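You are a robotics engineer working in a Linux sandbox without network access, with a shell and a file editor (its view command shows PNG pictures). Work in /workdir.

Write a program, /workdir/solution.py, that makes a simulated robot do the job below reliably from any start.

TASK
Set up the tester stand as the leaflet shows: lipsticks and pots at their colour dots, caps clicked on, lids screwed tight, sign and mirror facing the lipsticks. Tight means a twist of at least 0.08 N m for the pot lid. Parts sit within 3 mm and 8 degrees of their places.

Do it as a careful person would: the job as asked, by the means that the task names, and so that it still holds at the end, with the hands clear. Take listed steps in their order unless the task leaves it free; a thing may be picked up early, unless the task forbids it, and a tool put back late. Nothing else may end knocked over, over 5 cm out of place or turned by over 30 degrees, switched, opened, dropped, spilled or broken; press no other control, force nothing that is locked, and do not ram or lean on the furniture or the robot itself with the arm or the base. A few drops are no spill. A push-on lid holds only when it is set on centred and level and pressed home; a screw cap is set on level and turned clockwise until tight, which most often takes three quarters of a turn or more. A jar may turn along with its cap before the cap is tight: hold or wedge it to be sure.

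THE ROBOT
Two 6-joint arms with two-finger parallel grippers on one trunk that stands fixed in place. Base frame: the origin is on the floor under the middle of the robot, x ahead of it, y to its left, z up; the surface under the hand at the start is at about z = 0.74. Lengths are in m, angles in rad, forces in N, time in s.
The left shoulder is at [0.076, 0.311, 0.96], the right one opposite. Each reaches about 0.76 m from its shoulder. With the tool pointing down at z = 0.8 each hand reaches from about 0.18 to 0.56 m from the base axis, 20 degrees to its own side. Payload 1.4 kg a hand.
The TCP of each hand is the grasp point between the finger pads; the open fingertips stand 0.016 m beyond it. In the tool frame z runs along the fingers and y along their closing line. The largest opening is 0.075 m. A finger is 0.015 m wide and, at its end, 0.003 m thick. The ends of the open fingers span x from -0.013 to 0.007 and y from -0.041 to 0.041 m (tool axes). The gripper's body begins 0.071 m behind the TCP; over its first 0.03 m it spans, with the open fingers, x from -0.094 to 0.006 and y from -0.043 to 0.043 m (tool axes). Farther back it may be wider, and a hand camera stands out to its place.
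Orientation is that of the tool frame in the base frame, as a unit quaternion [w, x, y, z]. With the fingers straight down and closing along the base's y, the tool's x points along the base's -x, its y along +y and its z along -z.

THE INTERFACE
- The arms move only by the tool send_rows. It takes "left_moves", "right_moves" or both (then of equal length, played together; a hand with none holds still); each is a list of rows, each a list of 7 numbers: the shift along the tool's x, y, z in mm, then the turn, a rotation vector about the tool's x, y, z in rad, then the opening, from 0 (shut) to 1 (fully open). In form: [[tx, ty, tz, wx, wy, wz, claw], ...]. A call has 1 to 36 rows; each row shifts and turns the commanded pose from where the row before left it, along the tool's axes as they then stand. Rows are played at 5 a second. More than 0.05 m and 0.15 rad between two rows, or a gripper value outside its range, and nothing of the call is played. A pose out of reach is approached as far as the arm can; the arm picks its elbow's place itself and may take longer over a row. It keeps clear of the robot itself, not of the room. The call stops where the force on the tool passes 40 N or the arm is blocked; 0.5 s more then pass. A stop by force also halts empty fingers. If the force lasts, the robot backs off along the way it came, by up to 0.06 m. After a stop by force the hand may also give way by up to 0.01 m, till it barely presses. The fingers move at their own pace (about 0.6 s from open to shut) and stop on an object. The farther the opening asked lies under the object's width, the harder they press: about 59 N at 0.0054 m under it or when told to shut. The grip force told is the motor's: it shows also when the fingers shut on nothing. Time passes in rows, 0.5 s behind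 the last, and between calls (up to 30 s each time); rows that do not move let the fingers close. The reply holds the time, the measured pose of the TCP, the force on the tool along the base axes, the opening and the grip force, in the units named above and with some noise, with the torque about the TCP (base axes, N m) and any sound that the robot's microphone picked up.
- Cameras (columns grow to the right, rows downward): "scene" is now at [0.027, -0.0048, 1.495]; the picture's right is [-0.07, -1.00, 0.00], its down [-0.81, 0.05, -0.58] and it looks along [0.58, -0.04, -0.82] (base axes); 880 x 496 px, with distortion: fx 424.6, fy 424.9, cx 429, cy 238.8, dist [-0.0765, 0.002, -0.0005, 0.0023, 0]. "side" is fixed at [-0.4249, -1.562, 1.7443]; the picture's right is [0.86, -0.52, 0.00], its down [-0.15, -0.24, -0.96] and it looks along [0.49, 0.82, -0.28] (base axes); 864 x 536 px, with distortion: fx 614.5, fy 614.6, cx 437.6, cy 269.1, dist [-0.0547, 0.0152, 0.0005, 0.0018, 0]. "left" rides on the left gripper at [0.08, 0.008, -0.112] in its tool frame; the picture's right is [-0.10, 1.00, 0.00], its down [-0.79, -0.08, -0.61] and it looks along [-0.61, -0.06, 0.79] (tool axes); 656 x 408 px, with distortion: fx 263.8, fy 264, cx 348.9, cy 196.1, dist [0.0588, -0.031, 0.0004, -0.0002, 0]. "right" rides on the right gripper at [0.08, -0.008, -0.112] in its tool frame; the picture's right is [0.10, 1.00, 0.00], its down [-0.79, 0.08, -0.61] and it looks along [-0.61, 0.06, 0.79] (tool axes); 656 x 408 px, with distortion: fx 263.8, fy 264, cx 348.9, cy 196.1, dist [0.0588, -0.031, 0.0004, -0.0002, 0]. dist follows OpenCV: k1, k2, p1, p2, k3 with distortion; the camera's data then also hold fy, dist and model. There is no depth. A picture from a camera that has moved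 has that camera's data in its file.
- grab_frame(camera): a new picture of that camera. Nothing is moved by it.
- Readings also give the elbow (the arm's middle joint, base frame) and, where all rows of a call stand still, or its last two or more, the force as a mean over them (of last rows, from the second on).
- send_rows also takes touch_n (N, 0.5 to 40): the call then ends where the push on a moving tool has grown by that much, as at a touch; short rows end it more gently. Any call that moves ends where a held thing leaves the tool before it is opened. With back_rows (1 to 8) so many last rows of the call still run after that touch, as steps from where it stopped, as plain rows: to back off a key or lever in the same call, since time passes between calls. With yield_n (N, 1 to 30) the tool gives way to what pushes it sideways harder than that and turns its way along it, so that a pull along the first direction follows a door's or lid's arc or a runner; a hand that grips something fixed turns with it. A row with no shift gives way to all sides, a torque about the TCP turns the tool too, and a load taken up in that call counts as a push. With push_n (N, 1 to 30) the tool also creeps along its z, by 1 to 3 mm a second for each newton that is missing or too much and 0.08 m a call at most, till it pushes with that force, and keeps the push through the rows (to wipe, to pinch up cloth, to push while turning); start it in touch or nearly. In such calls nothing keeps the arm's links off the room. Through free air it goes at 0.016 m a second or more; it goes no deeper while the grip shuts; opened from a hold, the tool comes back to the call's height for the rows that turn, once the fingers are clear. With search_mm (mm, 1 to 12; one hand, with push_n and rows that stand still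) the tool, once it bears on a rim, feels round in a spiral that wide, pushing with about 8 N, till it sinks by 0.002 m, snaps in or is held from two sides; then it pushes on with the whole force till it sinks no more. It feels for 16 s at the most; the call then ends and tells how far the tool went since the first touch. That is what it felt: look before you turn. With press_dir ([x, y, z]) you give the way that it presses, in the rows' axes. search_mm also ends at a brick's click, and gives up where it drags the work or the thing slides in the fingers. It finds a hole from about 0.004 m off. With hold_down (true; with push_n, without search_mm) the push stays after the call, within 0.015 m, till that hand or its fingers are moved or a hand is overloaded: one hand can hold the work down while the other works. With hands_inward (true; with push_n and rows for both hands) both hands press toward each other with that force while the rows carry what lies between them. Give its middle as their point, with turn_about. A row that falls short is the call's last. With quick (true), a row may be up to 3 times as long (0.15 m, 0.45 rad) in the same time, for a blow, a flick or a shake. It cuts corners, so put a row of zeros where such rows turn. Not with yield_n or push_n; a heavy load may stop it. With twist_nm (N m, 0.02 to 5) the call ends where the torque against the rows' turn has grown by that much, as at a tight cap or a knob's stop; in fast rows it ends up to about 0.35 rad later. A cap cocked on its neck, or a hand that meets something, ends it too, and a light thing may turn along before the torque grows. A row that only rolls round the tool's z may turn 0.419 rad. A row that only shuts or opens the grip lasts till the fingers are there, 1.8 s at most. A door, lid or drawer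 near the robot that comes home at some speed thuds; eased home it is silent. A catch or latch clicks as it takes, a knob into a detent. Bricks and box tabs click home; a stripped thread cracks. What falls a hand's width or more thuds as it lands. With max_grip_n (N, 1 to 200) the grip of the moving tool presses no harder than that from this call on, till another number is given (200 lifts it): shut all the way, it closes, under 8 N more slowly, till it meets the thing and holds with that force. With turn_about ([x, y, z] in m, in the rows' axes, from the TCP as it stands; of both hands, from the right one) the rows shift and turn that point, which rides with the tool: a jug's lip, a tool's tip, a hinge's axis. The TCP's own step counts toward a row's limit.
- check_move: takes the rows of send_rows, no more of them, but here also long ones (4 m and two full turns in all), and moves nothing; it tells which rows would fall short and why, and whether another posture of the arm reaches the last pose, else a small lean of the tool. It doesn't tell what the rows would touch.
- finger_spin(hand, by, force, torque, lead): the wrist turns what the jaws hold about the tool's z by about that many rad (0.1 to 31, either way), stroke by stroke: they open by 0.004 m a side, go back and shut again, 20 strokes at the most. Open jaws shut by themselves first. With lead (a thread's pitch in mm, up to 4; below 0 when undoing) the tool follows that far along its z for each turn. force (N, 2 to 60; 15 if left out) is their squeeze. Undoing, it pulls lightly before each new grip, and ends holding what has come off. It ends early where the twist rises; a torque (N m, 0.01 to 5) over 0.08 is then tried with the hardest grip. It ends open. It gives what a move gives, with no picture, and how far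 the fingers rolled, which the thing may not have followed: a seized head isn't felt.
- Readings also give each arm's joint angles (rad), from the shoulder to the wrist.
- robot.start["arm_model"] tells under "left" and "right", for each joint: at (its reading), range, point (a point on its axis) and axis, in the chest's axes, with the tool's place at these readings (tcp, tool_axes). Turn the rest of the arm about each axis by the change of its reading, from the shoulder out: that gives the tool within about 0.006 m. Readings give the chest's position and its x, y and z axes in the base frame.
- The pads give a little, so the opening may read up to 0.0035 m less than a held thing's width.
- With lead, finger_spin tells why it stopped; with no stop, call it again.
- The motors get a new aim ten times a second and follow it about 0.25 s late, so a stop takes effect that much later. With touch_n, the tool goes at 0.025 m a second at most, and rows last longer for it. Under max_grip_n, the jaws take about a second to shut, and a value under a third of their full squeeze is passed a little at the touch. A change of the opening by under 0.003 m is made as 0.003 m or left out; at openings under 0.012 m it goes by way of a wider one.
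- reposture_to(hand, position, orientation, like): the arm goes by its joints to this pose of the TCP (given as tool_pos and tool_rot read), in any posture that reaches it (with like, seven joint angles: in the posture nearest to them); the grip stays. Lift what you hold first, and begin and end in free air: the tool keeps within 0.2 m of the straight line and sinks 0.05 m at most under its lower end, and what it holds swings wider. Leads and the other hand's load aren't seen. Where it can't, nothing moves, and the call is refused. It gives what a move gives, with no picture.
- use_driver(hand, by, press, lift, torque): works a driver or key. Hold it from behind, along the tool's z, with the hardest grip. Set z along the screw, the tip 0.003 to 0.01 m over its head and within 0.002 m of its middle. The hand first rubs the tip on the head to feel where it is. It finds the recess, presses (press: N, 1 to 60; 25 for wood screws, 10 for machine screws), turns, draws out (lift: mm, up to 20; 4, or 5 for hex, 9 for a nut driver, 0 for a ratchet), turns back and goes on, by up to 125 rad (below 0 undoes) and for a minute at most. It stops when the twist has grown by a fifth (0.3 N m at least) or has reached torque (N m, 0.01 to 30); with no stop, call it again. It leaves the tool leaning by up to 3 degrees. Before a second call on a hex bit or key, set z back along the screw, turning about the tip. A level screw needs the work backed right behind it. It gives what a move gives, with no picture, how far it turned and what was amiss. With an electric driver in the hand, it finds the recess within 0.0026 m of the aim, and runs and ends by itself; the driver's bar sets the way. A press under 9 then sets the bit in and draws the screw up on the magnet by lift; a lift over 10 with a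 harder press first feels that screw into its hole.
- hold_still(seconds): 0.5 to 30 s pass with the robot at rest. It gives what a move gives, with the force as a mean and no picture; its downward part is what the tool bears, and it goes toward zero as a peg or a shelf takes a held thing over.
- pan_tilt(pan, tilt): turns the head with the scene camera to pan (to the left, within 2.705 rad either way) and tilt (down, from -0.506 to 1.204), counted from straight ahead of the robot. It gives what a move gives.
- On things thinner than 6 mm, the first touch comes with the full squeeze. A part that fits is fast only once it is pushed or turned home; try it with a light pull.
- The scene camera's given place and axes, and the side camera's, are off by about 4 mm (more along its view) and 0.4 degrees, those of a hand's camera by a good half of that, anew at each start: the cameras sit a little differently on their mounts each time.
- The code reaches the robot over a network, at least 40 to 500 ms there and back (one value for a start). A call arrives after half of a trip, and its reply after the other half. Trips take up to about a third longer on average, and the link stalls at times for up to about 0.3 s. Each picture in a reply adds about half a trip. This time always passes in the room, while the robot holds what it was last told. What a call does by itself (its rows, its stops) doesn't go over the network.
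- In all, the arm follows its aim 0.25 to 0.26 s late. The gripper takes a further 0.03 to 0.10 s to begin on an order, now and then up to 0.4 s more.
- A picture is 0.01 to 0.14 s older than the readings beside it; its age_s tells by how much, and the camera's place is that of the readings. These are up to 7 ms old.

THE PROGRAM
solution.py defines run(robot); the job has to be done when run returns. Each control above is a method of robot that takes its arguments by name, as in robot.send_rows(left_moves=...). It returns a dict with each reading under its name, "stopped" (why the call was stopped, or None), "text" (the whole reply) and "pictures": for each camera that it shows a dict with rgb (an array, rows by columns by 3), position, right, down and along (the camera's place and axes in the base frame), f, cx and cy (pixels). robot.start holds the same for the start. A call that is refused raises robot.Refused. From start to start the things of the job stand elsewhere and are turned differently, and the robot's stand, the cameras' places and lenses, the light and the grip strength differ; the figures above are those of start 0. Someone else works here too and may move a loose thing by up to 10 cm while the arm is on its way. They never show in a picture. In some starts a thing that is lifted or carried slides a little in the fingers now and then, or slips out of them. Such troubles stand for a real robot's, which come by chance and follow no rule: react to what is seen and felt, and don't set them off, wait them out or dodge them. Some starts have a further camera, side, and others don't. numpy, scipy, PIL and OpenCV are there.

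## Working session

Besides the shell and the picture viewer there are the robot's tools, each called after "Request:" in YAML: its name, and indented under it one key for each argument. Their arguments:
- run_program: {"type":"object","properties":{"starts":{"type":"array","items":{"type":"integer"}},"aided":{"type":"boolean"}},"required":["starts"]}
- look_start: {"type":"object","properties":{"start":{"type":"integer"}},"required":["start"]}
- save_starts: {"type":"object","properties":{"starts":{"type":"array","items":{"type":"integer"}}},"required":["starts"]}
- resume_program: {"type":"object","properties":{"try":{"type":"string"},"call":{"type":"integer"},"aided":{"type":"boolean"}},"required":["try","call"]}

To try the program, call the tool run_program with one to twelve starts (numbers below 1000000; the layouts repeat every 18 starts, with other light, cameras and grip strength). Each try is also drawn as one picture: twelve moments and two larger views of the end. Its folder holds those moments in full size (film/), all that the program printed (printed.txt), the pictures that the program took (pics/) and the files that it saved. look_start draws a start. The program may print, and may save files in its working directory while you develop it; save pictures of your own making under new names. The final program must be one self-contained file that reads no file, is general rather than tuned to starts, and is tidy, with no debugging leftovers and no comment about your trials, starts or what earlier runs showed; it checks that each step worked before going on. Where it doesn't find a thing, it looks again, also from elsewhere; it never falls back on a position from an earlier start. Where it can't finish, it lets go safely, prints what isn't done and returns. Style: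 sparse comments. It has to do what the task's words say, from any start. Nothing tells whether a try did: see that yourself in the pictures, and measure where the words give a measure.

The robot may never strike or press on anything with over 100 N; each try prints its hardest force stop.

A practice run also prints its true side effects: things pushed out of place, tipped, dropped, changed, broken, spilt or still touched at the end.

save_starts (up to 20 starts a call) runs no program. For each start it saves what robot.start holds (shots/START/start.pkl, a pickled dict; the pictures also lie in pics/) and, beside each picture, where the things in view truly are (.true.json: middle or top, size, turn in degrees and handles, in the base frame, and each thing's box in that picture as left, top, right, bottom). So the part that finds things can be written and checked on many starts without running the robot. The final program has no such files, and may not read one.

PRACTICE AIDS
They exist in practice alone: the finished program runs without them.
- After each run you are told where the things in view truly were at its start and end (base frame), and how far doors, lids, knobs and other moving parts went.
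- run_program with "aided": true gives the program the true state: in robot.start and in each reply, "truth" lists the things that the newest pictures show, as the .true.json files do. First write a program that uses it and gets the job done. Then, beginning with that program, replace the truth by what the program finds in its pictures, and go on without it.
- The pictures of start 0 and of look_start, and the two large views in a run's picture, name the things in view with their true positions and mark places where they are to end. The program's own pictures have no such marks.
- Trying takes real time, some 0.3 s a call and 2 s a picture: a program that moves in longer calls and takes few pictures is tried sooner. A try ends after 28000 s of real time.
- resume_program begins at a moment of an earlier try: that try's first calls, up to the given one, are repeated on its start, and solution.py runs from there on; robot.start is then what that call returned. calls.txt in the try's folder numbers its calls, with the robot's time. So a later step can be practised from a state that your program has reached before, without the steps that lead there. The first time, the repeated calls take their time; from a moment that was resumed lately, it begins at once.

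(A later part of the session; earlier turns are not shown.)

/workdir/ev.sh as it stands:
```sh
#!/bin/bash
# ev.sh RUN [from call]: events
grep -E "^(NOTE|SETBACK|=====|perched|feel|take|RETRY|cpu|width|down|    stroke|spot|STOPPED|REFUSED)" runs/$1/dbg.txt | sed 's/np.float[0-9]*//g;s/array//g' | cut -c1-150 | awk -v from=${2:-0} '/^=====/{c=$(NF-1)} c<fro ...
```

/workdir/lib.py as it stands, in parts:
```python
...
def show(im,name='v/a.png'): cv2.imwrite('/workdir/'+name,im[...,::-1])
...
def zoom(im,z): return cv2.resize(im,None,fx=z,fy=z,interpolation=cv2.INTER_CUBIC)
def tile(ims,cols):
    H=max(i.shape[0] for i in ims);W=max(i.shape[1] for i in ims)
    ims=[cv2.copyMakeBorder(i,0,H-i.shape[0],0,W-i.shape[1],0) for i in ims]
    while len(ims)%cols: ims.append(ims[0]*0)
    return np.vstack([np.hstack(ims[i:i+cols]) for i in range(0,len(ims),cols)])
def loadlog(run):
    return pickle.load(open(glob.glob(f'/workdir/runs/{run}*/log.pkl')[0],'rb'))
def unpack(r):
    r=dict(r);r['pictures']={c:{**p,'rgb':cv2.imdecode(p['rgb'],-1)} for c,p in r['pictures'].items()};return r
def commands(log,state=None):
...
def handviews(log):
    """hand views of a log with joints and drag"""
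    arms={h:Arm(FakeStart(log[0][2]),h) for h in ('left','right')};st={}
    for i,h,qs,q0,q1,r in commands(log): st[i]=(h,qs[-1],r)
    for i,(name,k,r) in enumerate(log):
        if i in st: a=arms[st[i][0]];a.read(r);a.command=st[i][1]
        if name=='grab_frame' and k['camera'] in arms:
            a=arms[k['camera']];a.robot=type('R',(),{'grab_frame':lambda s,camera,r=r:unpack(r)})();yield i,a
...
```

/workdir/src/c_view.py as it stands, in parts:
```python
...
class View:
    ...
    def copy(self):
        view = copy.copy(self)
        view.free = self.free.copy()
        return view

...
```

Request:
run_program:
  starts: [45,46,47,48,49,50,51,52,53]

```text
start 45: the program ran to its end; ended at 2081 s after 1148 calls; force stops 0; side effects: none; picture: runs/045_start45/film.png
truly, at the start (base frame, m): tester stand middle [0.54, -0.09, 0.76], turned -90.0 degrees; tester lipstick middle [0.537, 0.171, 0.78], turned -91.0 degrees; tester lipstick middle [0.335, 0.211, 0.774], turned 13.0 degrees; tester lipstick middle [0.476, 0.122, 0.78], turned -91.0 degrees; tester lipstick middle [0.538, 0.221, 0.78], turned -91.0 degrees; tester lipstick middle [0.392, 0.192, 0.774], turned -69.0 degrees; cream pot middle [0.475, -0.44, 0.764], turned -90.0 degrees; cream pot middle [0.492, -0.269, 0.764], turned 87.0 degrees; cream pot middle [0.473, -0.36, 0.764], turned -166.0 degrees; swab cup middle [0.702, -0.467, 0.774], turned 42.0 degrees; tester sign middle [0.663, 0.193, 0.796], turned -91.0 degrees; tester mirror middle [0.655, -0.415, 0.796], turned -90.0 degrees; lipstick cap middle [0.624, 0.284, 0.756], turned 94.0 degrees; lipstick cap middle [0.582, 0.219, 0.756], turned 96.0 degrees; lipstick cap middle [0.597, 0.169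, 0.767], turned -1.0 degrees; lipstick cap middle [0.596, 0.114, 0.767], turned -1.0 degrees
truly, at the end (base frame, m): tester stand middle [0.331, -0.048, 0.76], turned -90.0 degrees; tester lipstick middle [0.285, 0.052, 0.784], turned -163.0 degrees; tester lipstick middle [0.284, 0.002, 0.784], turned -58.0 degrees; tester lipstick middle [0.284, -0.048, 0.784], turned -142.0 degrees; tester lipstick middle [0.284, -0.097, 0.784], turned -161.0 degrees; tester lipstick middle [0.283, -0.148, 0.784], turned -141.0 degrees; cream pot middle [0.34, 0.049, 0.778], turned -92.0 degrees; cream pot middle [0.34, -0.014, 0.778], turned 87.0 degrees; cream pot middle [0.339, -0.078, 0.778], turned 177.0 degrees; swab cup middle [0.339, -0.146, 0.794], turned 32.0 degrees; tester sign middle [0.394, 0.0, 0.81], turned -90.0 degrees; tester mirror middle [0.392, -0.135, 0.81], turned -90.0 degrees; lipstick cap middle [0.283, -0.148, 0.803], turned 79.0 degrees; lipstick cap middle [0.284, -0.097, 0.803], turned 65.0 degrees; lipstick cap middle [0.285, 0.052, 0.803], turned -71.0 degrees; lipstick cap middle [0.284, 0.002, 0.803], turned -72.0 degrees
The tester stand is set up.

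start 46: the program ran to its end; ended at 2355 s after 1299 calls; force stops 1, the hardest at 40 N; side effects: none; picture: runs/045_start46/film.png
truly, at the start (base frame, m): tester stand middle [0.54, -0.09, 0.76], turned -90.0 degrees; tester lipstick middle [0.53, 0.165, 0.78], turned -90.0 degrees; tester lipstick middle [0.293, 0.255, 0.774], turned -30.0 degrees; tester lipstick middle [0.456, 0.134, 0.78], turned 25.0 degrees; tester lipstick middle [0.53, 0.215, 0.78], turned -90.0 degrees; tester lipstick middle [0.47, 0.19, 0.78], turned -90.0 degrees; cream pot middle [0.465, -0.441, 0.764], turned -90.0 degrees; cream pot middle [0.473, -0.305, 0.764], turned -60.0 degrees; cream pot middle [0.465, -0.371, 0.764], turned -90.0 degrees; swab cup middle [0.644, -0.326, 0.78], turned -156.0 degrees; tester sign middle [0.655, 0.19, 0.796], turned -90.0 degrees; tester mirror middle [0.645, -0.416, 0.796], turned -90.0 degrees; lipstick cap middle [0.574, 0.275, 0.756], turned -52.0 degrees; lipstick cap middle [0.572, 0.209, 0.756], turned -161.0 degrees; lipstick cap middle [0.564, 0.16, 0.756], turned 120.0 degrees; lipstick cap middle [0.619, 0.074, 0.754], turned -35.0 degrees
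truly, at the end (base frame, m): tester stand middle [0.345, -0.043, 0.76], turned -90.0 degrees; tester lipstick middle [0.296, 0.057, 0.784], turned -141.0 degrees; tester lipstick middle [0.297, 0.007, 0.784], turned -60.0 degrees; tester lipstick middle [0.297, -0.043, 0.784], turned -46.0 degrees; tester lipstick middle [0.298, -0.093, 0.784], turned -160.0 degrees; tester lipstick middle [0.297, -0.143, 0.784], turned 118.0 degrees; cream pot middle [0.352, 0.055, 0.778], turned -92.0 degrees; cream pot middle [0.353, -0.009, 0.778], turned -91.0 degrees; cream pot middle [0.353, -0.073, 0.778], turned -91.0 degrees; swab cup middle [0.353, -0.14, 0.794], turned -104.0 degrees; tester sign middle [0.407, 0.007, 0.81], turned -90.0 degrees; tester mirror middle [0.408, -0.129, 0.81], turned -90.0 degrees; lipstick cap middle [0.297, 0.007, 0.803], turned 146.0 degrees; lipstick cap middle [0.297, -0.043, 0.803], turned 149.0 degrees; lipstick cap middle [0.296, 0.057, 0.803], turned 112.0 degrees; lipstick cap middle [0.297, -0.143, 0.803], turned -155.0 degrees
The tester stand is set up.

start 47: the program ran to its end; ended at 2045 s after 962 calls; force stops 0; side effects: none; picture: runs/045_start47/film.png
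truly, at the start (base frame, m): tester stand middle [0.49, 0.01, 0.76], turned -90.0 degrees; tester lipstick middle [0.48, 0.265, 0.78], turned -90.0 degrees; tester lipstick middle [0.341, 0.36, 0.749], turned -86.0 degrees; tester lipstick middle [0.442, 0.222, 0.78], turned 56.0 degrees; tester lipstick middle [0.48, 0.315, 0.78], turned -90.0 degrees; tester lipstick middle [0.243, 0.267, 0.774], turned -79.0 degrees; cream pot middle [0.429, -0.36, 0.764], turned 154.0 degrees; cream pot middle [0.444, -0.185, 0.764], turned -140.0 degrees; cream pot middle [0.425, -0.27, 0.764], turned -90.0 degrees; swab cup middle [0.69, -0.353, 0.757], turned -88.0 degrees; tester sign middle [0.605, 0.29, 0.796], turned -90.0 degrees; tester mirror middle [0.605, -0.315, 0.796], turned -90.0 degrees; lipstick cap middle [0.54, 0.37, 0.767], turned 0.0 degrees; lipstick cap middle [0.54, 0.32, 0.767], turned 0.0 degrees; lipstick cap middle [0.54, 0.265, 0.767], turned 0.0 degrees; lipstick cap middle [0.573, 0.222, 0.756], turned -140.0 degrees
truly, at the end (base frame, m): tester stand middle [0.342, 0.013, 0.76], turned -86.0 degrees; tester lipstick middle [0.287, 0.11, 0.784], turned -157.0 degrees; tester lipstick middle [0.291, 0.06, 0.784], turned 114.0 degrees; tester lipstick middle [0.295, 0.01, 0.784], turned -8.0 degrees; tester lipstick middle [0.297, -0.04, 0.784], turned -177.0 degrees; tester lipstick middle [0.3, -0.09, 0.784], turned -104.0 degrees; cream pot middle [0.343, 0.11, 0.778], turned 94.0 degrees; cream pot middle [0.348, 0.047, 0.778], turned -179.0 degrees; cream pot middle [0.352, -0.017, 0.778], turned -89.0 degrees; swab cup middle [0.356, -0.084, 0.794], turned -125.0 degrees; tester sign middle [0.401, 0.065, 0.81], turned -87.0 degrees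; tester mirror middle [0.409, -0.07, 0.81], turned -86.0 degrees; lipstick cap middle [0.295, 0.01, 0.803], turned -53.0 degrees; lipstick cap middle [0.287, 0.11, 0.803], turned -147.0 degrees; lipstick cap middle [0.291, 0.06, 0.803], turned 12.0 degrees; lipstick cap middle [0.297, -0.04, 0.803], turned -82.0 degrees
The tester stand is set up.

start 48: the program ran to its end; ended at 1592 s after 911 calls; force stops 0; side effects: none; picture: runs/045_start48/film.png
truly, at the start (base frame, m): tester stand middle [0.505, -0.132, 0.76], turned -169.0 degrees; tester lipstick middle [0.53, 0.165, 0.78], turned -90.0 degrees; tester lipstick middle [0.301, 0.229, 0.774], turned 64.0 degrees; tester lipstick middle [0.471, 0.082, 0.78], turned -121.0 degrees; tester lipstick middle [0.53, 0.215, 0.78], turned -90.0 degrees; tester lipstick middle [0.462, 0.166, 0.78], turned -163.0 degrees; cream pot middle [0.475, -0.44, 0.764], turned -90.0 degrees; cream pot middle [0.48, -0.289, 0.764], turned 144.0 degrees; cream pot middle [0.471, -0.387, 0.764], turned -84.0 degrees; swab cup middle [0.657, -0.306, 0.78], turned -140.0 degrees; tester sign middle [0.655, 0.19, 0.796], turned -90.0 degrees; tester mirror middle [0.655, -0.415, 0.796], turned -90.0 degrees; lipstick cap middle [0.577, 0.269, 0.756], turned -163.0 degrees; lipstick cap middle [0.59, 0.22, 0.767], turned 0.0 degrees; lipstick cap middle [0.59, 0.165, 0.767], turned 0.0 degrees; lipstick cap middle [0.612, 0.128, 0.756], turned -78.0 degrees
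truly, at the end (base frame, m): tester stand middle [0.336, -0.039, 0.76], turned -93.0 degrees; tester lipstick middle [0.294, 0.063, 0.784], turned -146.0 degrees; tester lipstick middle [0.291, 0.013, 0.784], turned 30.0 degrees; tester lipstick middle [0.288, -0.037, 0.784], turned -174.0 degrees; tester lipstick middle [0.285, -0.086, 0.784], turned -161.0 degrees; tester lipstick middle [0.282, -0.137, 0.784], turned 103.0 degrees; cream pot middle [0.349, 0.058, 0.778], turned -6.0 degrees; cream pot middle [0.346, -0.006, 0.778], turned -96.0 degrees; cream pot middle [0.342, -0.07, 0.778], turned 85.0 degrees; swab cup middle [0.339, -0.137, 0.794], turned -74.0 degrees; tester sign middle [0.401, 0.006, 0.81], turned -93.0 degrees; tester mirror middle [0.393, -0.13, 0.81], turned -94.0 degrees; lipstick cap middle [0.282, -0.137, 0.803], turned 45.0 degrees; lipstick cap middle [0.291, 0.013, 0.803], turned -73.0 degrees; lipstick cap middle [0.288, -0.037, 0.803], turned -70.0 degrees; lipstick cap middle [0.285, -0.086, 0.803], turned -5.0 degrees
The tester stand is set up.

start 49: the program ran to its end; ended at 2282 s after 1016 calls; force stops 0; side effects: none; picture: runs/045_start49/film.png
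truly, at the start (base frame, m): tester stand middle [0.534, -0.123, 0.76], turned -167.0 degrees; tester lipstick middle [0.53, 0.165, 0.78], turned -90.0 degrees; tester lipstick middle [0.395, 0.244, 0.749], turned 92.0 degrees; tester lipstick middle [0.462, 0.06, 0.774], turned -115.0 degrees; tester lipstick middle [0.53, 0.215, 0.78], turned -90.0 degrees; tester lipstick middle [0.392, 0.195, 0.749], turned -89.0 degrees; cream pot middle [0.495, -0.463, 0.764], turned -12.0 degrees; cream pot middle [0.476, -0.312, 0.764], turned 40.0 degrees; cream pot middle [0.502, -0.375, 0.764], turned -92.0 degrees; swab cup middle [0.633, -0.466, 0.78], turned -100.0 degrees; tester sign middle [0.655, 0.19, 0.796], turned -90.0 degrees; tester mirror middle [0.668, -0.413, 0.796], turned -90.0 degrees; lipstick cap middle [0.597, 0.277, 0.756], turned 98.0 degrees; lipstick cap middle [0.613, 0.209, 0.756], turned -177.0 degrees; lipstick cap middle [0.581, 0.171, 0.756], turned 174.0 degrees; lipstick cap middle [0.59, 0.11, 0.767], turned 0.0 degrees
truly, at the end (base frame, m): tester stand middle [0.339, -0.04, 0.76], turned -90.0 degrees; tester lipstick middle [0.291, 0.061, 0.784], turned -142.0 degrees; tester lipstick middle [0.292, 0.01, 0.784], turned 105.0 degrees; tester lipstick middle [0.291, -0.039, 0.784], turned -164.0 degrees; tester lipstick middle [0.292, -0.089, 0.784], turned -162.0 degrees; tester lipstick middle [0.291, -0.139, 0.784], turned 28.0 degrees; cream pot middle [0.348, 0.058, 0.778], turned -92.0 degrees; cream pot middle [0.348, -0.006, 0.778], turned 88.0 degrees; cream pot middle [0.347, -0.07, 0.778], turned -92.0 degrees; swab cup middle [0.348, -0.137, 0.794], turned -93.0 degrees; tester sign middle [0.401, 0.009, 0.81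], turned -90.0 degrees; tester mirror middle [0.401, -0.126, 0.81], turned -90.0 degrees; lipstick cap middle [0.291, -0.139, 0.803], turned 30.0 degrees; lipstick cap middle [0.291, -0.039, 0.803], turned -123.0 degrees; lipstick cap middle [0.292, 0.01, 0.803], turned 114.0 degrees; lipstick cap middle [0.291, 0.061, 0.803], turned 110.0 degrees
The tester stand is set up.

start 50: the program ran to its end; ended at 4217 s after 2163 calls; force stops 0; side effects: tee basket was pushed out of place; picture: runs/045_start50/film.png
truly, at the start (base frame, m): tester stand middle [0.48, -0.145, 0.76], turned -178.0 degrees; tester lipstick middle [0.507, 0.1, 0.78], turned 91.0 degrees; tester lipstick middle [0.443, 0.261, 0.778], turned -179.0 degrees; tester lipstick middle [0.468, 0.063, 0.78], turned -90.0 degrees; tester lipstick middle [0.529, 0.163, 0.78], turned -90.0 degrees; tester lipstick middle [0.46, 0.16, 0.78], turned 68.0 degrees; cream pot middle [0.482, -0.485, 0.764], turned 37.0 degrees; cream pot middle [0.475, -0.35, 0.764], turned -90.0 degrees; cream pot middle [0.475, -0.42, 0.764], turned -90.0 degrees; swab cup middle [0.721, -0.38, 0.757], turned -90.0 degrees; tester sign middle [0.654, 0.137, 0.796], turned -90.0 degrees; tester mirror middle [0.655, -0.465, 0.796], turned -90.0 degrees; lipstick cap middle [0.613, 0.228, 0.756], turned -113.0 degrees; lipstick cap middle [0.6, 0.195, 0.756], turned 163.0 degrees; lipstick cap middle [0.606, 0.147, 0.756], turned 143.0 degrees; lipstick cap middle [0.611, -0.01, 0.75], turned 97.0 degrees
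truly, at the end (base frame, m): tester stand middle [0.317, -0.051, 0.76], turned -91.0 degrees; tester lipstick middle [0.271, 0.05, 0.784], turned 46.0 degrees; tester lipstick middle [0.27, 0.0, 0.784], turned 160.0 degrees; tester lipstick middle [0.269, -0.05, 0.784], turned -152.0 degrees; tester lipstick middle [0.268, -0.1, 0.784], turned -177.0 degrees; tester lipstick middle [0.267, -0.151, 0.784], turned -18.0 degrees; cream pot middle [0.326, 0.047, 0.778], turned 87.0 degrees; cream pot middle [0.326, -0.017, 0.778], turned -1.0 degrees; cream pot middle [0.324, -0.081, 0.778], turned -3.0 degrees; swab cup middle [0.324, -0.148, 0.794], turned -102.0 degrees; tester sign middle [0.635, 0.145, 0.796], turned -122.0 degrees; tester mirror middle [0.377, -0.138, 0.81], turned -91.0 degrees; lipstick cap middle [0.27, 0.0, 0.803], turned 47.0 degrees; lipstick cap middle [0.269, -0.05, 0.803], turned -50.0 degrees; lipstick cap middle [0.267, -0.151, 0.803], turned -163.0 degrees; lipstick cap middle [0.268, -0.1, 0.803], turned 141.0 degrees
Not done: sign not in place

start 51: the program ran to its end; ended at 1619 s after 898 calls; force stops 0; side effects: none; picture: runs/045_start51/film.png
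truly, at the start (base frame, m): tester stand middle [0.512, 0.004, 0.76], turned -95.0 degrees; tester lipstick middle [0.53, 0.265, 0.78], turned -90.0 degrees; tester lipstick middle [0.28, 0.275, 0.774], turned 93.0 degrees; tester lipstick middle [0.491, 0.246, 0.78], turned -8.0 degrees; tester lipstick middle [0.53, 0.315, 0.78], turned -90.0 degrees; tester lipstick middle [0.363, 0.27, 0.774], turned -178.0 degrees; cream pot middle [0.466, -0.347, 0.764], turned -90.0 degrees; cream pot middle [0.465, -0.207, 0.764], turned -90.0 degrees; cream pot middle [0.482, -0.273, 0.764], turned 134.0 degrees; swab cup middle [0.603, -0.347, 0.78], turned 163.0 degrees; tester sign middle [0.655, 0.29, 0.796], turned -90.0 degrees; tester mirror middle [0.646, -0.321, 0.796], turned -90.0 degrees; lipstick cap middle [0.585, 0.39, 0.756], turned -139.0 degrees; lipstick cap middle [0.568, 0.299, 0.756], turned 12.0 degrees; lipstick cap middle [0.604, 0.271, 0.756], turned 168.0 degrees; lipstick cap middle [0.59, 0.21, 0.767], turned 0.0 degrees
truly, at the end (base frame, m): tester stand middle [0.335, -0.025, 0.76], turned -90.0 degrees; tester lipstick middle [0.287, 0.075, 0.784], turned -179.0 degrees; tester lipstick middle [0.288, 0.025, 0.784], turned 83.0 degrees; tester lipstick middle [0.287, -0.026, 0.784], turned 2.0 degrees; tester lipstick middle [0.287, -0.075, 0.784], turned -160.0 degrees; tester lipstick middle [0.287, -0.126, 0.784], turned 72.0 degrees; cream pot middle [0.343, 0.073, 0.778], turned -91.0 degrees; cream pot middle [0.343, 0.009, 0.778], turned -92.0 degrees; cream pot middle [0.344, -0.055, 0.778], turned 88.0 degrees; swab cup middle [0.345, -0.123, 0.794], turned -148.0 degrees; tester sign middle [0.397, 0.024, 0.81], turned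 -89.0 degrees; tester mirror middle [0.398, -0.111, 0.81], turned -90.0 degrees; lipstick cap middle [0.287, -0.126, 0.803], turned -29.0 degrees; lipstick cap middle [0.287, -0.026, 0.803], turned -25.0 degrees; lipstick cap middle [0.287, -0.075, 0.803], turned -121.0 degrees; lipstick cap middle [0.287, 0.075, 0.803], turned -69.0 degrees
The tester stand is set up.

start 52: the program ran to its end; ended at 2174 s after 1009 calls; force stops 0; side effects: none; picture: runs/045_start52/film.png
truly, at the start (base frame, m): tester stand middle [0.471, -0.097, 0.76], turned 154.0 degrees; tester lipstick middle [0.529, 0.156, 0.78], turned -90.0 degrees; tester lipstick middle [0.287, 0.231, 0.774], turned -92.0 degrees; tester lipstick middle [0.463, 0.136, 0.78], turned 124.0 degrees; tester lipstick middle [0.552, 0.193, 0.78], turned -10.0 degrees; tester lipstick middle [0.469, 0.18, 0.78], turned -90.0 degrees; cream pot middle [0.475, -0.44, 0.764], turned -90.0 degrees; cream pot middle [0.475, -0.3, 0.764], turned -90.0 degrees; cream pot middle [0.462, -0.378, 0.764], turned -120.0 degrees; swab cup middle [0.721, -0.268, 0.774], turned -88.0 degrees; tester sign middle [0.654, 0.181, 0.796], turned -90.0 degrees; tester mirror middle [0.655, -0.415, 0.796], turned -90.0 degrees; lipstick cap middle [0.603, 0.279, 0.756], turned 5.0 degrees; lipstick cap middle [0.589, 0.211, 0.767], turned 0.0 degrees; lipstick cap middle [0.589, 0.156, 0.767], turned 0.0 degrees; lipstick cap middle [0.579, 0.109, 0.756], turned -164.0 degrees
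truly, at the end (base frame, m): tester stand middle [0.334, -0.044, 0.76], turned -94.0 degrees; tester lipstick middle [0.294, 0.059, 0.784], turned -151.0 degrees; tester lipstick middle [0.29, 0.009, 0.784], turned -107.0 degrees; tester lipstick middle [0.286, -0.04, 0.784], turned 44.0 degrees; tester lipstick middle [0.283, -0.09, 0.784], turned 151.0 degrees; tester lipstick middle [0.279, -0.141, 0.784], turned 170.0 degrees; cream pot middle [0.349, 0.053, 0.778], turned -6.0 degrees; cream pot middle [0.344, -0.011, 0.778], turned -7.0 degrees; cream pot middle [0.34, -0.075, 0.778], turned -6.0 degrees; swab cup middle [0.335, -0.142, 0.794], turned -144.0 degrees; tester sign middle [0.399, 0.0, 0.81], turned -94.0 degrees; tester mirror middle [0.389, -0.135, 0.81], turned -94.0 degrees; lipstick cap middle [0.279, -0.141, 0.803], turned 170.0 degrees; lipstick cap middle [0.294, 0.059, 0.803], turned -79.0 degrees; lipstick cap middle [0.29, 0.009, 0.803], turned -79.0 degrees; lipstick cap middle [0.283, -0.09, 0.803], turned -72.0 degrees
The tester stand is set up.

start 53: the program ran to its end; ended at 3306 s after 1365 calls; force stops 0; side effects: none; picture: runs/045_start53/film.png
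truly, at the start (base frame, m): tester stand middle [0.495, -0.036, 0.76], turned -168.0 degrees; tester lipstick middle [0.53, 0.265, 0.78], turned -90.0 degrees; tester lipstick middle [0.399, 0.369, 0.749], turned 91.0 degrees; tester lipstick middle [0.47, 0.215, 0.78], turned -90.0 degrees; tester lipstick middle [0.53, 0.315, 0.78], turned -90.0 degrees; tester lipstick middle [0.436, 0.256, 0.78], turned 114.0 degrees; cream pot middle [0.475, -0.34, 0.764], turned -90.0 degrees; cream pot middle [0.475, -0.2, 0.764], turned -90.0 degrees; cream pot middle [0.475, -0.27, 0.764], turned -90.0 degrees; swab cup middle [0.722, -0.22, 0.757], turned 89.0 degrees; tester sign middle [0.655, 0.29, 0.796], turned -90.0 degrees; tester mirror middle [0.655, -0.315, 0.796], turned -90.0 degrees; lipstick cap middle [0.592, 0.395, 0.756], turned 161.0 degrees; lipstick cap middle [0.59, 0.32, 0.767], turned 0.0 degrees; lipstick cap middle [0.59, 0.265, 0.767], turned 0.0 degrees; lipstick cap middle [0.567, 0.218, 0.756], turned -157.0 degrees
truly, at the end (base frame, m): tester stand middle [0.348, -0.038, 0.76], turned -89.0 degrees; tester lipstick middle [0.299, 0.062, 0.784], turned -159.0 degrees; tester lipstick middle [0.299, 0.012, 0.784], turned 11.0 degrees; tester lipstick middle [0.301, -0.039, 0.784], turned -118.0 degrees; tester lipstick middle [0.3, -0.088, 0.784], turned -160.0 degrees; tester lipstick middle [0.301, -0.138, 0.784], turned -54.0 degrees; cream pot middle [0.355, 0.061, 0.778], turned -2.0 degrees; cream pot middle [0.356, -0.003, 0.778], turned -91.0 degrees; cream pot middle [0.356, -0.067, 0.778], turned -91.0 degrees; swab cup middle [0.358, -0.135, 0.794], turned 60.0 degrees; tester sign middle [0.409, 0.012, 0.81], turned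 -89.0 degrees; tester mirror middle [0.411, -0.124, 0.81], turned -89.0 degrees; lipstick cap middle [0.301, -0.138, 0.803], turned -31.0 degrees; lipstick cap middle [0.299, 0.012, 0.803], turned -70.0 degrees; lipstick cap middle [0.301, -0.039, 0.803], turned -70.0 degrees; lipstick cap middle [0.3, -0.088, 0.803], turned -107.0 degrees
The tester stand is set up.
```

```bash
cd /workdir; ./ev.sh 045_start50 | cut -c1-220
```

```text
===== blue pot right call 162 316.9
   spot 1 blue pot 0.56 0.56 [ 1. -1.  0.] 0 <pot 0.66 lean lean h 0.023> w0.0355
===== yellow pot right call 188 359.7
   spot 1 yellow pot 0.51 0.51 [1. 0. 0.] 0 <pot 0.63 lean lean h 0.023> w0.0355
===== green pot right call 213 402.6
   spot 1 green pot 0.64 0.64 [ 0. -2.  0.] 0 <pot 0.74 lean lean h 0.023> w0.0352
===== lid right call 238 446.7
   spot 1 lid 0.66 0.67 [-1. -1.  0.] 0 <lid 0.24 lean lean h 0.01> w0.0343
   RETRY
       stroke 0 16 0 0.0
   SETBACK the lid is not on its pot call 280
===== lid right call 318 630.2
   spot 1 lid 0.65 0.65 [-2.  0.  0.] 0 <lid 0.65 lean lean h 0.01> w0.034
   RETRY
       stroke 3.75 16 5 0.0343
       stroke 3.75 16 2 0.0338
       stroke 3.75 17 1 0.0335
       stroke 3.75 19 2 0.0335
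       stroke 3.75 14 7 0.034
   NOTE flipped lid
===== lid right call 476 919.1
   spot 3 lid 0.53 0.54 [ 1. -3. -1.] 2 <lid 3.03 lean lean h 0.0005> w0.0338
   down [-0.3  0.7  1.  -4.1  3.3 -6.4]
===== lid right call 502 977.3
   spot 3 lid 0.66 0.68 [ 6.     -3.     -0.0165] 0 <lid 3.01 lean lean h 0.01> w0.0333
   down [-0.8  2.5 -3.7  6.3 -2.   0.8]
===== lid right call 522 1020.0
   spot 1 lid 0.61 0.6 [-2. -3.  0.] 0 <lid 0.01 lean lean h 0.01> w0.0335
       stroke 3.75 13 7 0.0335
       stroke 2.45 15 72 0.0335
===== lid right call 591 1139.4
   spot 1 lid 0.6 0.61 [ 0. -1.  0.] 0 <lid 0.52 lean lean h 0.01> w0.0335
       stroke 3.75 14 11 0.0338
       stroke 2.3000000000000003 15 70 0.0335
===== lid right call 659 1257.2
   spot 1 lid 0.59 0.59 [0. 0. 0.] 0 <lid 2.44 lean lean h 0.01> w0.0338
   down [-1.6 -0.8 -1.2  4.7  6.  -2.7]
===== lid right call 679 1285.3
   spot 1 lid 0.61 0.61 [-2. -1.  0.] 0 <lid 0.03 lean lean h 0.01> w0.0343
       stroke 3.75 16 10 0.034
       stroke 2.3000000000000003 15 31 0.0338
===== swab cup right call 748 1404.1
   spot 1 swab cup 0.5 0.5 [-2.  0.  0.] 0 <cup 4.7 lean lean h 0.013000000000000001> w0.0328
   down [ -0.3   2.9   2.2  -8.  -18.7  11.8]
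===== swab cup right call 768 1440.3
   spot 3 swab cup 0.52 0.52 [-1.      7.     -0.0157] 0 <cup 2.85 lean lean h 0.036000000000000004> w0.0328
   down [-2.7 -1.7 -3.9 -6.   8.7  2.1]
===== swab cup right call 788 1477.4
   spot 1 swab cup 0.38 0.39 [-4.  1.  0.] 0 <cup 0.01 lean lean h 0.036000000000000004> w0.0328
===== purple lipstick left call 828 1549.5
   spot 1 purple lipstick 0.57 0.57 [ 0. -1.  0.] 0 <lipstick 0.76 lean lean h 0.023> w0.018
===== pink lipstick left call 854 1606.4
   spot 1 pink lipstick 0.53 0.53 [0. 1. 0.] 0 <lipstick 0.71 lean lean h 0.023> w0.018
===== red lipstick left call 881 1657.8
   spot 1 red lipstick 0.57 0.57 [-1.  0.  0.] 0 <lipstick 0.63 lean lean h 0.023> w0.018
===== brown lipstick left call 912 1717.0
   spot 1 brown lipstick 0.52 0.52 [0. 0. 0.] 0 <lipstick 1.38 lean lean h 0.023> w0.018
   SETBACK no orange lipstick is in sight and in reach call 938
   perched orange lipstick [((0.42), ([0.435, 0.296, 0.782])), ((0.42), ([0.432, 0.295, 0.784])), ((0.42), ([0.432, 0.295, 0.783])), ((0.42), ([0.432, 0.
   SETBACK no orange lipstick is in sight and in reach call 977
===== orange lipstick left call 1015 1952.1
   spot 3 orange lipstick 0.41 0.42 [ 2. -2.  0.] 0 <lipstick 5.0 lean lean h 0.039> w0.0177
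   SETBACK the grip missed the orange lipstick call 1030
===== orange lipstick left call 1068 2076.2
   spot 3 orange lipstick 0.42 0.42 [-2. -3.  0.] 0 <lipstick 1.45 lean lean h 0.023> w0.018
   RETRY
   SETBACK the orange lipstick is not in its seat call 1108
   SETBACK the stand is not to be seen call 1114
   perched orange lipstick [((0.45), ([ 0.28 , -0.01 ,  0.788])), ((0.41), ([ 0.28 , -0.01 ,  0.786])), ((0.45), ([ 0.28 , -0.01 ,  0.788])), ((0.44), ([
===== orange lipstick left call 1155 2247.3
   spot 3 orange lipstick 0.45 0.45 [0. 0. 0.] 2 <lipstick 7.24 lean lean h 0.023> w0.0177
   RETRY
   STOPPED 1185 stopped in row 10 (left hand): the held thing left the tool; the commanded pose is now the measured one
   SETBACK in fit: the orange lipstick has slipped from the fingers
   SETBACK the orange lipstick has slipped from the fingers call 1186
   perched orange lipstick [((0.43), ([ 0.253, -0.022,  0.776])), ((0.41), ([ 0.253, -0.023,  0.774])), ((0.08), ([ 0.391, -0.555,  0.752])), ((0.41), ([
===== orange lipstick left call 1229 2419.5
   spot 3 orange lipstick 0.42 0.43 [0. 0. 0.] 2 <lipstick 3.29 lean lean h 0.015> w0.018
   down [ -1.8  -3.8   0.8  -2.4   0.9 -13.6]
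===== orange lipstick left call 1249 2485.5
   spot 1 orange lipstick 0.57 0.5 [-4.  0.  0.] 0 <lipstick 3.78 lean lean h 0.039> w0.0138
   down [  5.6  -0.7   2.7  -2.4 -25.8  -5. ]
===== orange lipstick left call 1269 2515.2
   spot 1 orange lipstick 0.54 0.54 [ 0. -4.  0.] 0 <lipstick 0.64 lean lean h 0.023> w0.018
===== cap left call 1308 2590.6
   spot 1 cap 0.61 0.61 [0. 0. 0.] 0 <cap 1.22 lean lean h 0.028> w0.0192
   down [  0.4   1.3   2.2  -2.2 -11.3   4.4]
===== cap left call 1328 2632.8
   spot 1 cap 0.49 0.49 [-5. -1.  0.] 0 <cap 1.16 lean lean h 0.028> w0.018
   down [ 2.6  2.  -0.5  3.7  1.3 -1.6]
===== cap left call 1344 2657.5
   spot 1 cap 0.47 0.46 [0. 0. 0.] 0 <cap 3.61 lean lean h 0.035> w0.0187
   down [  1.9   0.5   7.2  -0.3 -17.6   1. ]
===== cap left call 1364 2687.3
   spot 1 cap 0.66 0.65 [-1. -2.  0.] 0 <cap 0.18 lean lean h 0.028> w0.0187
===== cap left call 1389 2717.9
   spot 1 cap 0.8 0.8 [-1. -1.  0.] 0 <cap 2.39 lean lean h 0.021500000000000002> w0.0428
   down [ 2.3  1.   1.  -4.1 -0.1 -2.5]
===== cap left call 1411 2764.6
   spot 1 cap 0.5 0.5 [ 1.     -4.     -0.0095] 0 <cap 3.62 lean lean h 0.028> w0.0185
   down [-1.7 -0.3 -3.9 -3.1  8.2 -7. ]
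===== cap left call 1431 2797.9
   spot 1 cap 0.64 0.64 [ 3. -2.  0.] 0 <cap 0.17 lean lean h 0.028> w0.0192
   RETRY
   RETRY
===== cap left call 1473 2853.5
   spot 1 cap 0.8 0.8 [-1. -1.  0.] 0 <cap 2.15 lean lean h 0.021500000000000002> w0.043
   down [ 0.1 -1.9  0.  -3.5 -1.6 -9.5]
===== cap left call 1489 2879.6
   spot 1 cap 0.69 0.65 [ 4.      1.     -0.0095] 0 <cap 1.29 lean lean h 0.028> w0.0195
   down [ 2.3  1.2  0.9 -0.5 -4.6  2.3]
===== cap left call 1505 2910.6
   spot 3 cap 0.67 0.67 [ 3.      5.     -0.0095] 0 <cap 3.53 lean lean h 0.035> w0.019
   down [ 1.3  0.4 -0.9  5.9 -6.7 -0.8]
===== cap left call 1530 2958.5
   spot 1 cap 0.63 0.63 [-4. -1.  0.] 0 <cap 0.18 lean lean h 0.028> w0.0187
===== cap left call 1555 2991.1
   spot 1 cap 0.59 0.59 [0. 0. 0.] 0 <cap 3.06 lean lean h 0.035> w0.0192
   down [-0.4  1.6  3.2  5.4 -7.1 -6.4]
===== cap left call 1571 3016.0
   spot 1 cap 0.69 0.69 [ 2. -2.  0.] 0 <cap 0.26 lean lean h 0.028> w0.0192
===== cap left call 1596 3049.9
   spot 1 cap 0.84 0.84 [0. 1. 0.] 0 <cap 3.37 lean lean h 0.02> w0.0
   SETBACK the grip missed the cap call 1612
===== cap left call 1650 3158.8
   spot 3 cap 0.18 0.24 [6. 7. 0.] 0 <cap 4.41 lean lean h 0.028>
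   STOPPED 1660 stopped in row 12 (left hand): the arm was blocked (hand on something outside); the commanded pose is now the measured one
   SETBACK the hand was stopped near the cap call 1661
===== cap left call 1698 3282.4
   spot 1 cap 0.8 0.76 [0. 1. 0.] 0 <cap 4.2 lean lean h 0.02> w0.018
   down [ 3.8  0.9 -1.  -5.   5.6  3.8]
===== cap left call 1717 3312.1
   spot 3 cap 0.66 0.66 [  2. -13.   0.] 0 <cap 1.27 lean lean h 0.028> w0.0182
   down [ 2.2  0.8  1.2 -1.8 -5.   2.5]
===== cap left call 1739 3358.2
   spot 1 cap 0.5 0.52 [1. 0. 0.] 0 <cap 3.32 lean lean h 0.028> w0.0187
   down [ 0.3  0.8  2.6  3.7 -4.3 -2.9]
===== cap left call 1759 3387.7
   spot 1 cap 0.61 0.61 [ 2. -1.  0.] 0 <cap 0.94 lean lean h 0.028> w0.0182
   RETRY
===== mirror right call 1792 3434.5
   spot plate 0.41 [ 0.001 -0.002  0.   ] <mirror 2.71 lean lean h 0.08700000000000001> w0.0032
   SETBACK no sign is in sight and in reach call 1844
   SETBACK no sign is in sight and in reach call 1882
   SETBACK no sign is in sight and in reach call 1920
   SETBACK no sign is in sight and in reach call 1958
   SETBACK no sign is in sight and in reach call 1996
   SETBACK no sign is in sight and in reach call 2009
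   SETBACK no sign is in sight and in reach call 2047
   SETBACK no sign is in sight and in reach call 2085
   SETBACK no sign is in sight and in reach call 2123
   SETBACK no sign is in sight and in reach call 2161
   cpu 310 calls 2164
```

View /workdir/runs/045_start50/film.png

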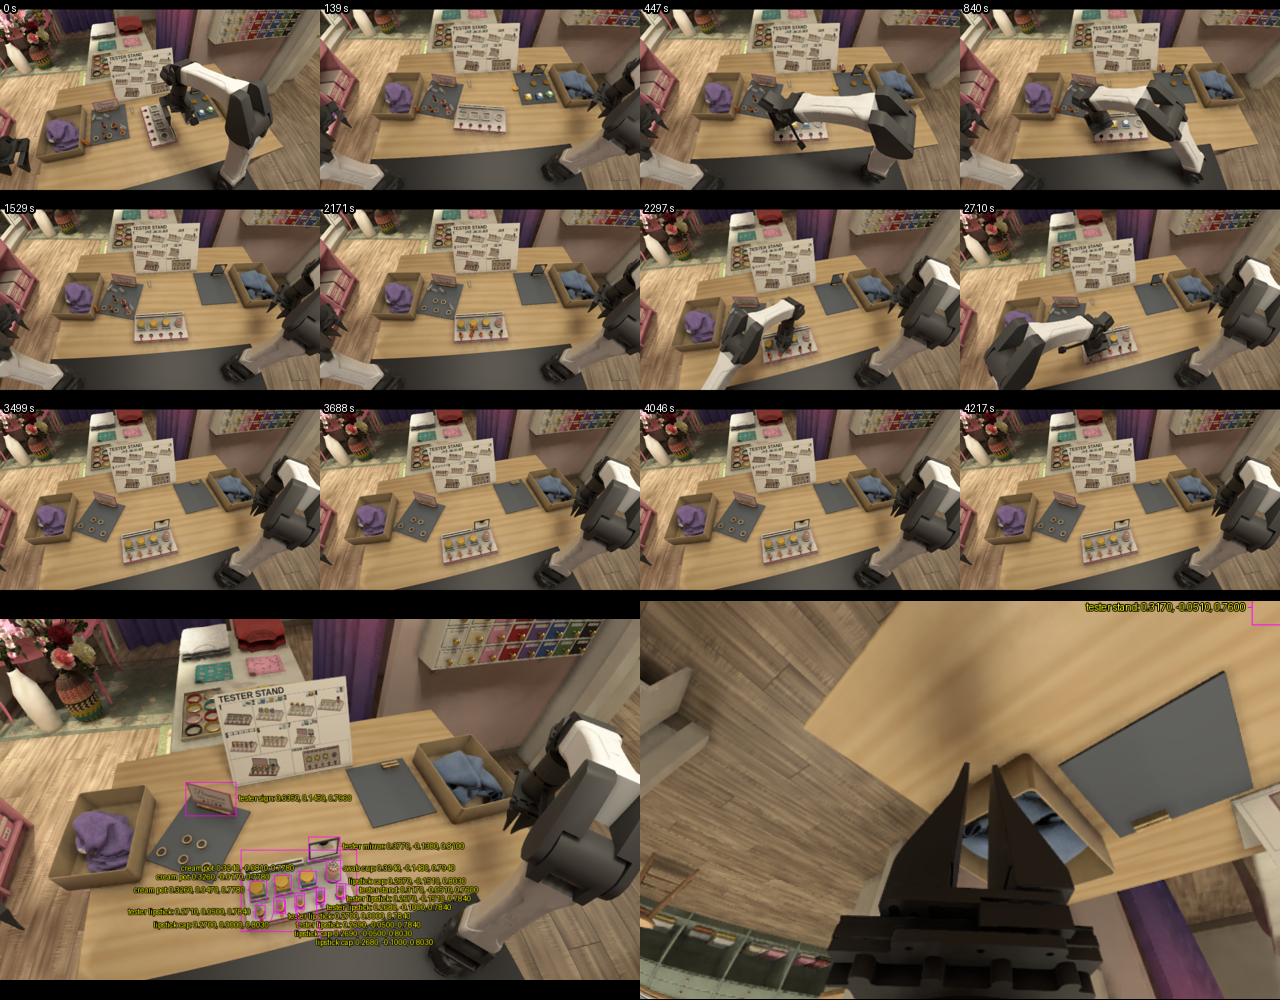

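```bash
cd /workdir && cat > t49.py <<'E'
from lib import *
log=loadlog(sys.argv[1]);ims=[];x,y,w,h=map(int,sys.argv[2].split(','))
for i,(n,k,r) in enumerate(log):
    if n=='grab_frame' and k['camera']=='scene' and int(sys.argv[3])<=i<=int(sys.argv[4]):
        im=zoom(cv2.imdecode(r['pictures']['scene']['rgb'],-1)[y:y+h,x:x+w],330/w).copy();cv2.putText(im,str(i),(5,20),0,.7,(0,255,255),2);ims.append(im)
show(tile(ims[:16],4))
E
python t49.py 045_start50 90,170,330,250 0 1900
```

```text
(no output)
```

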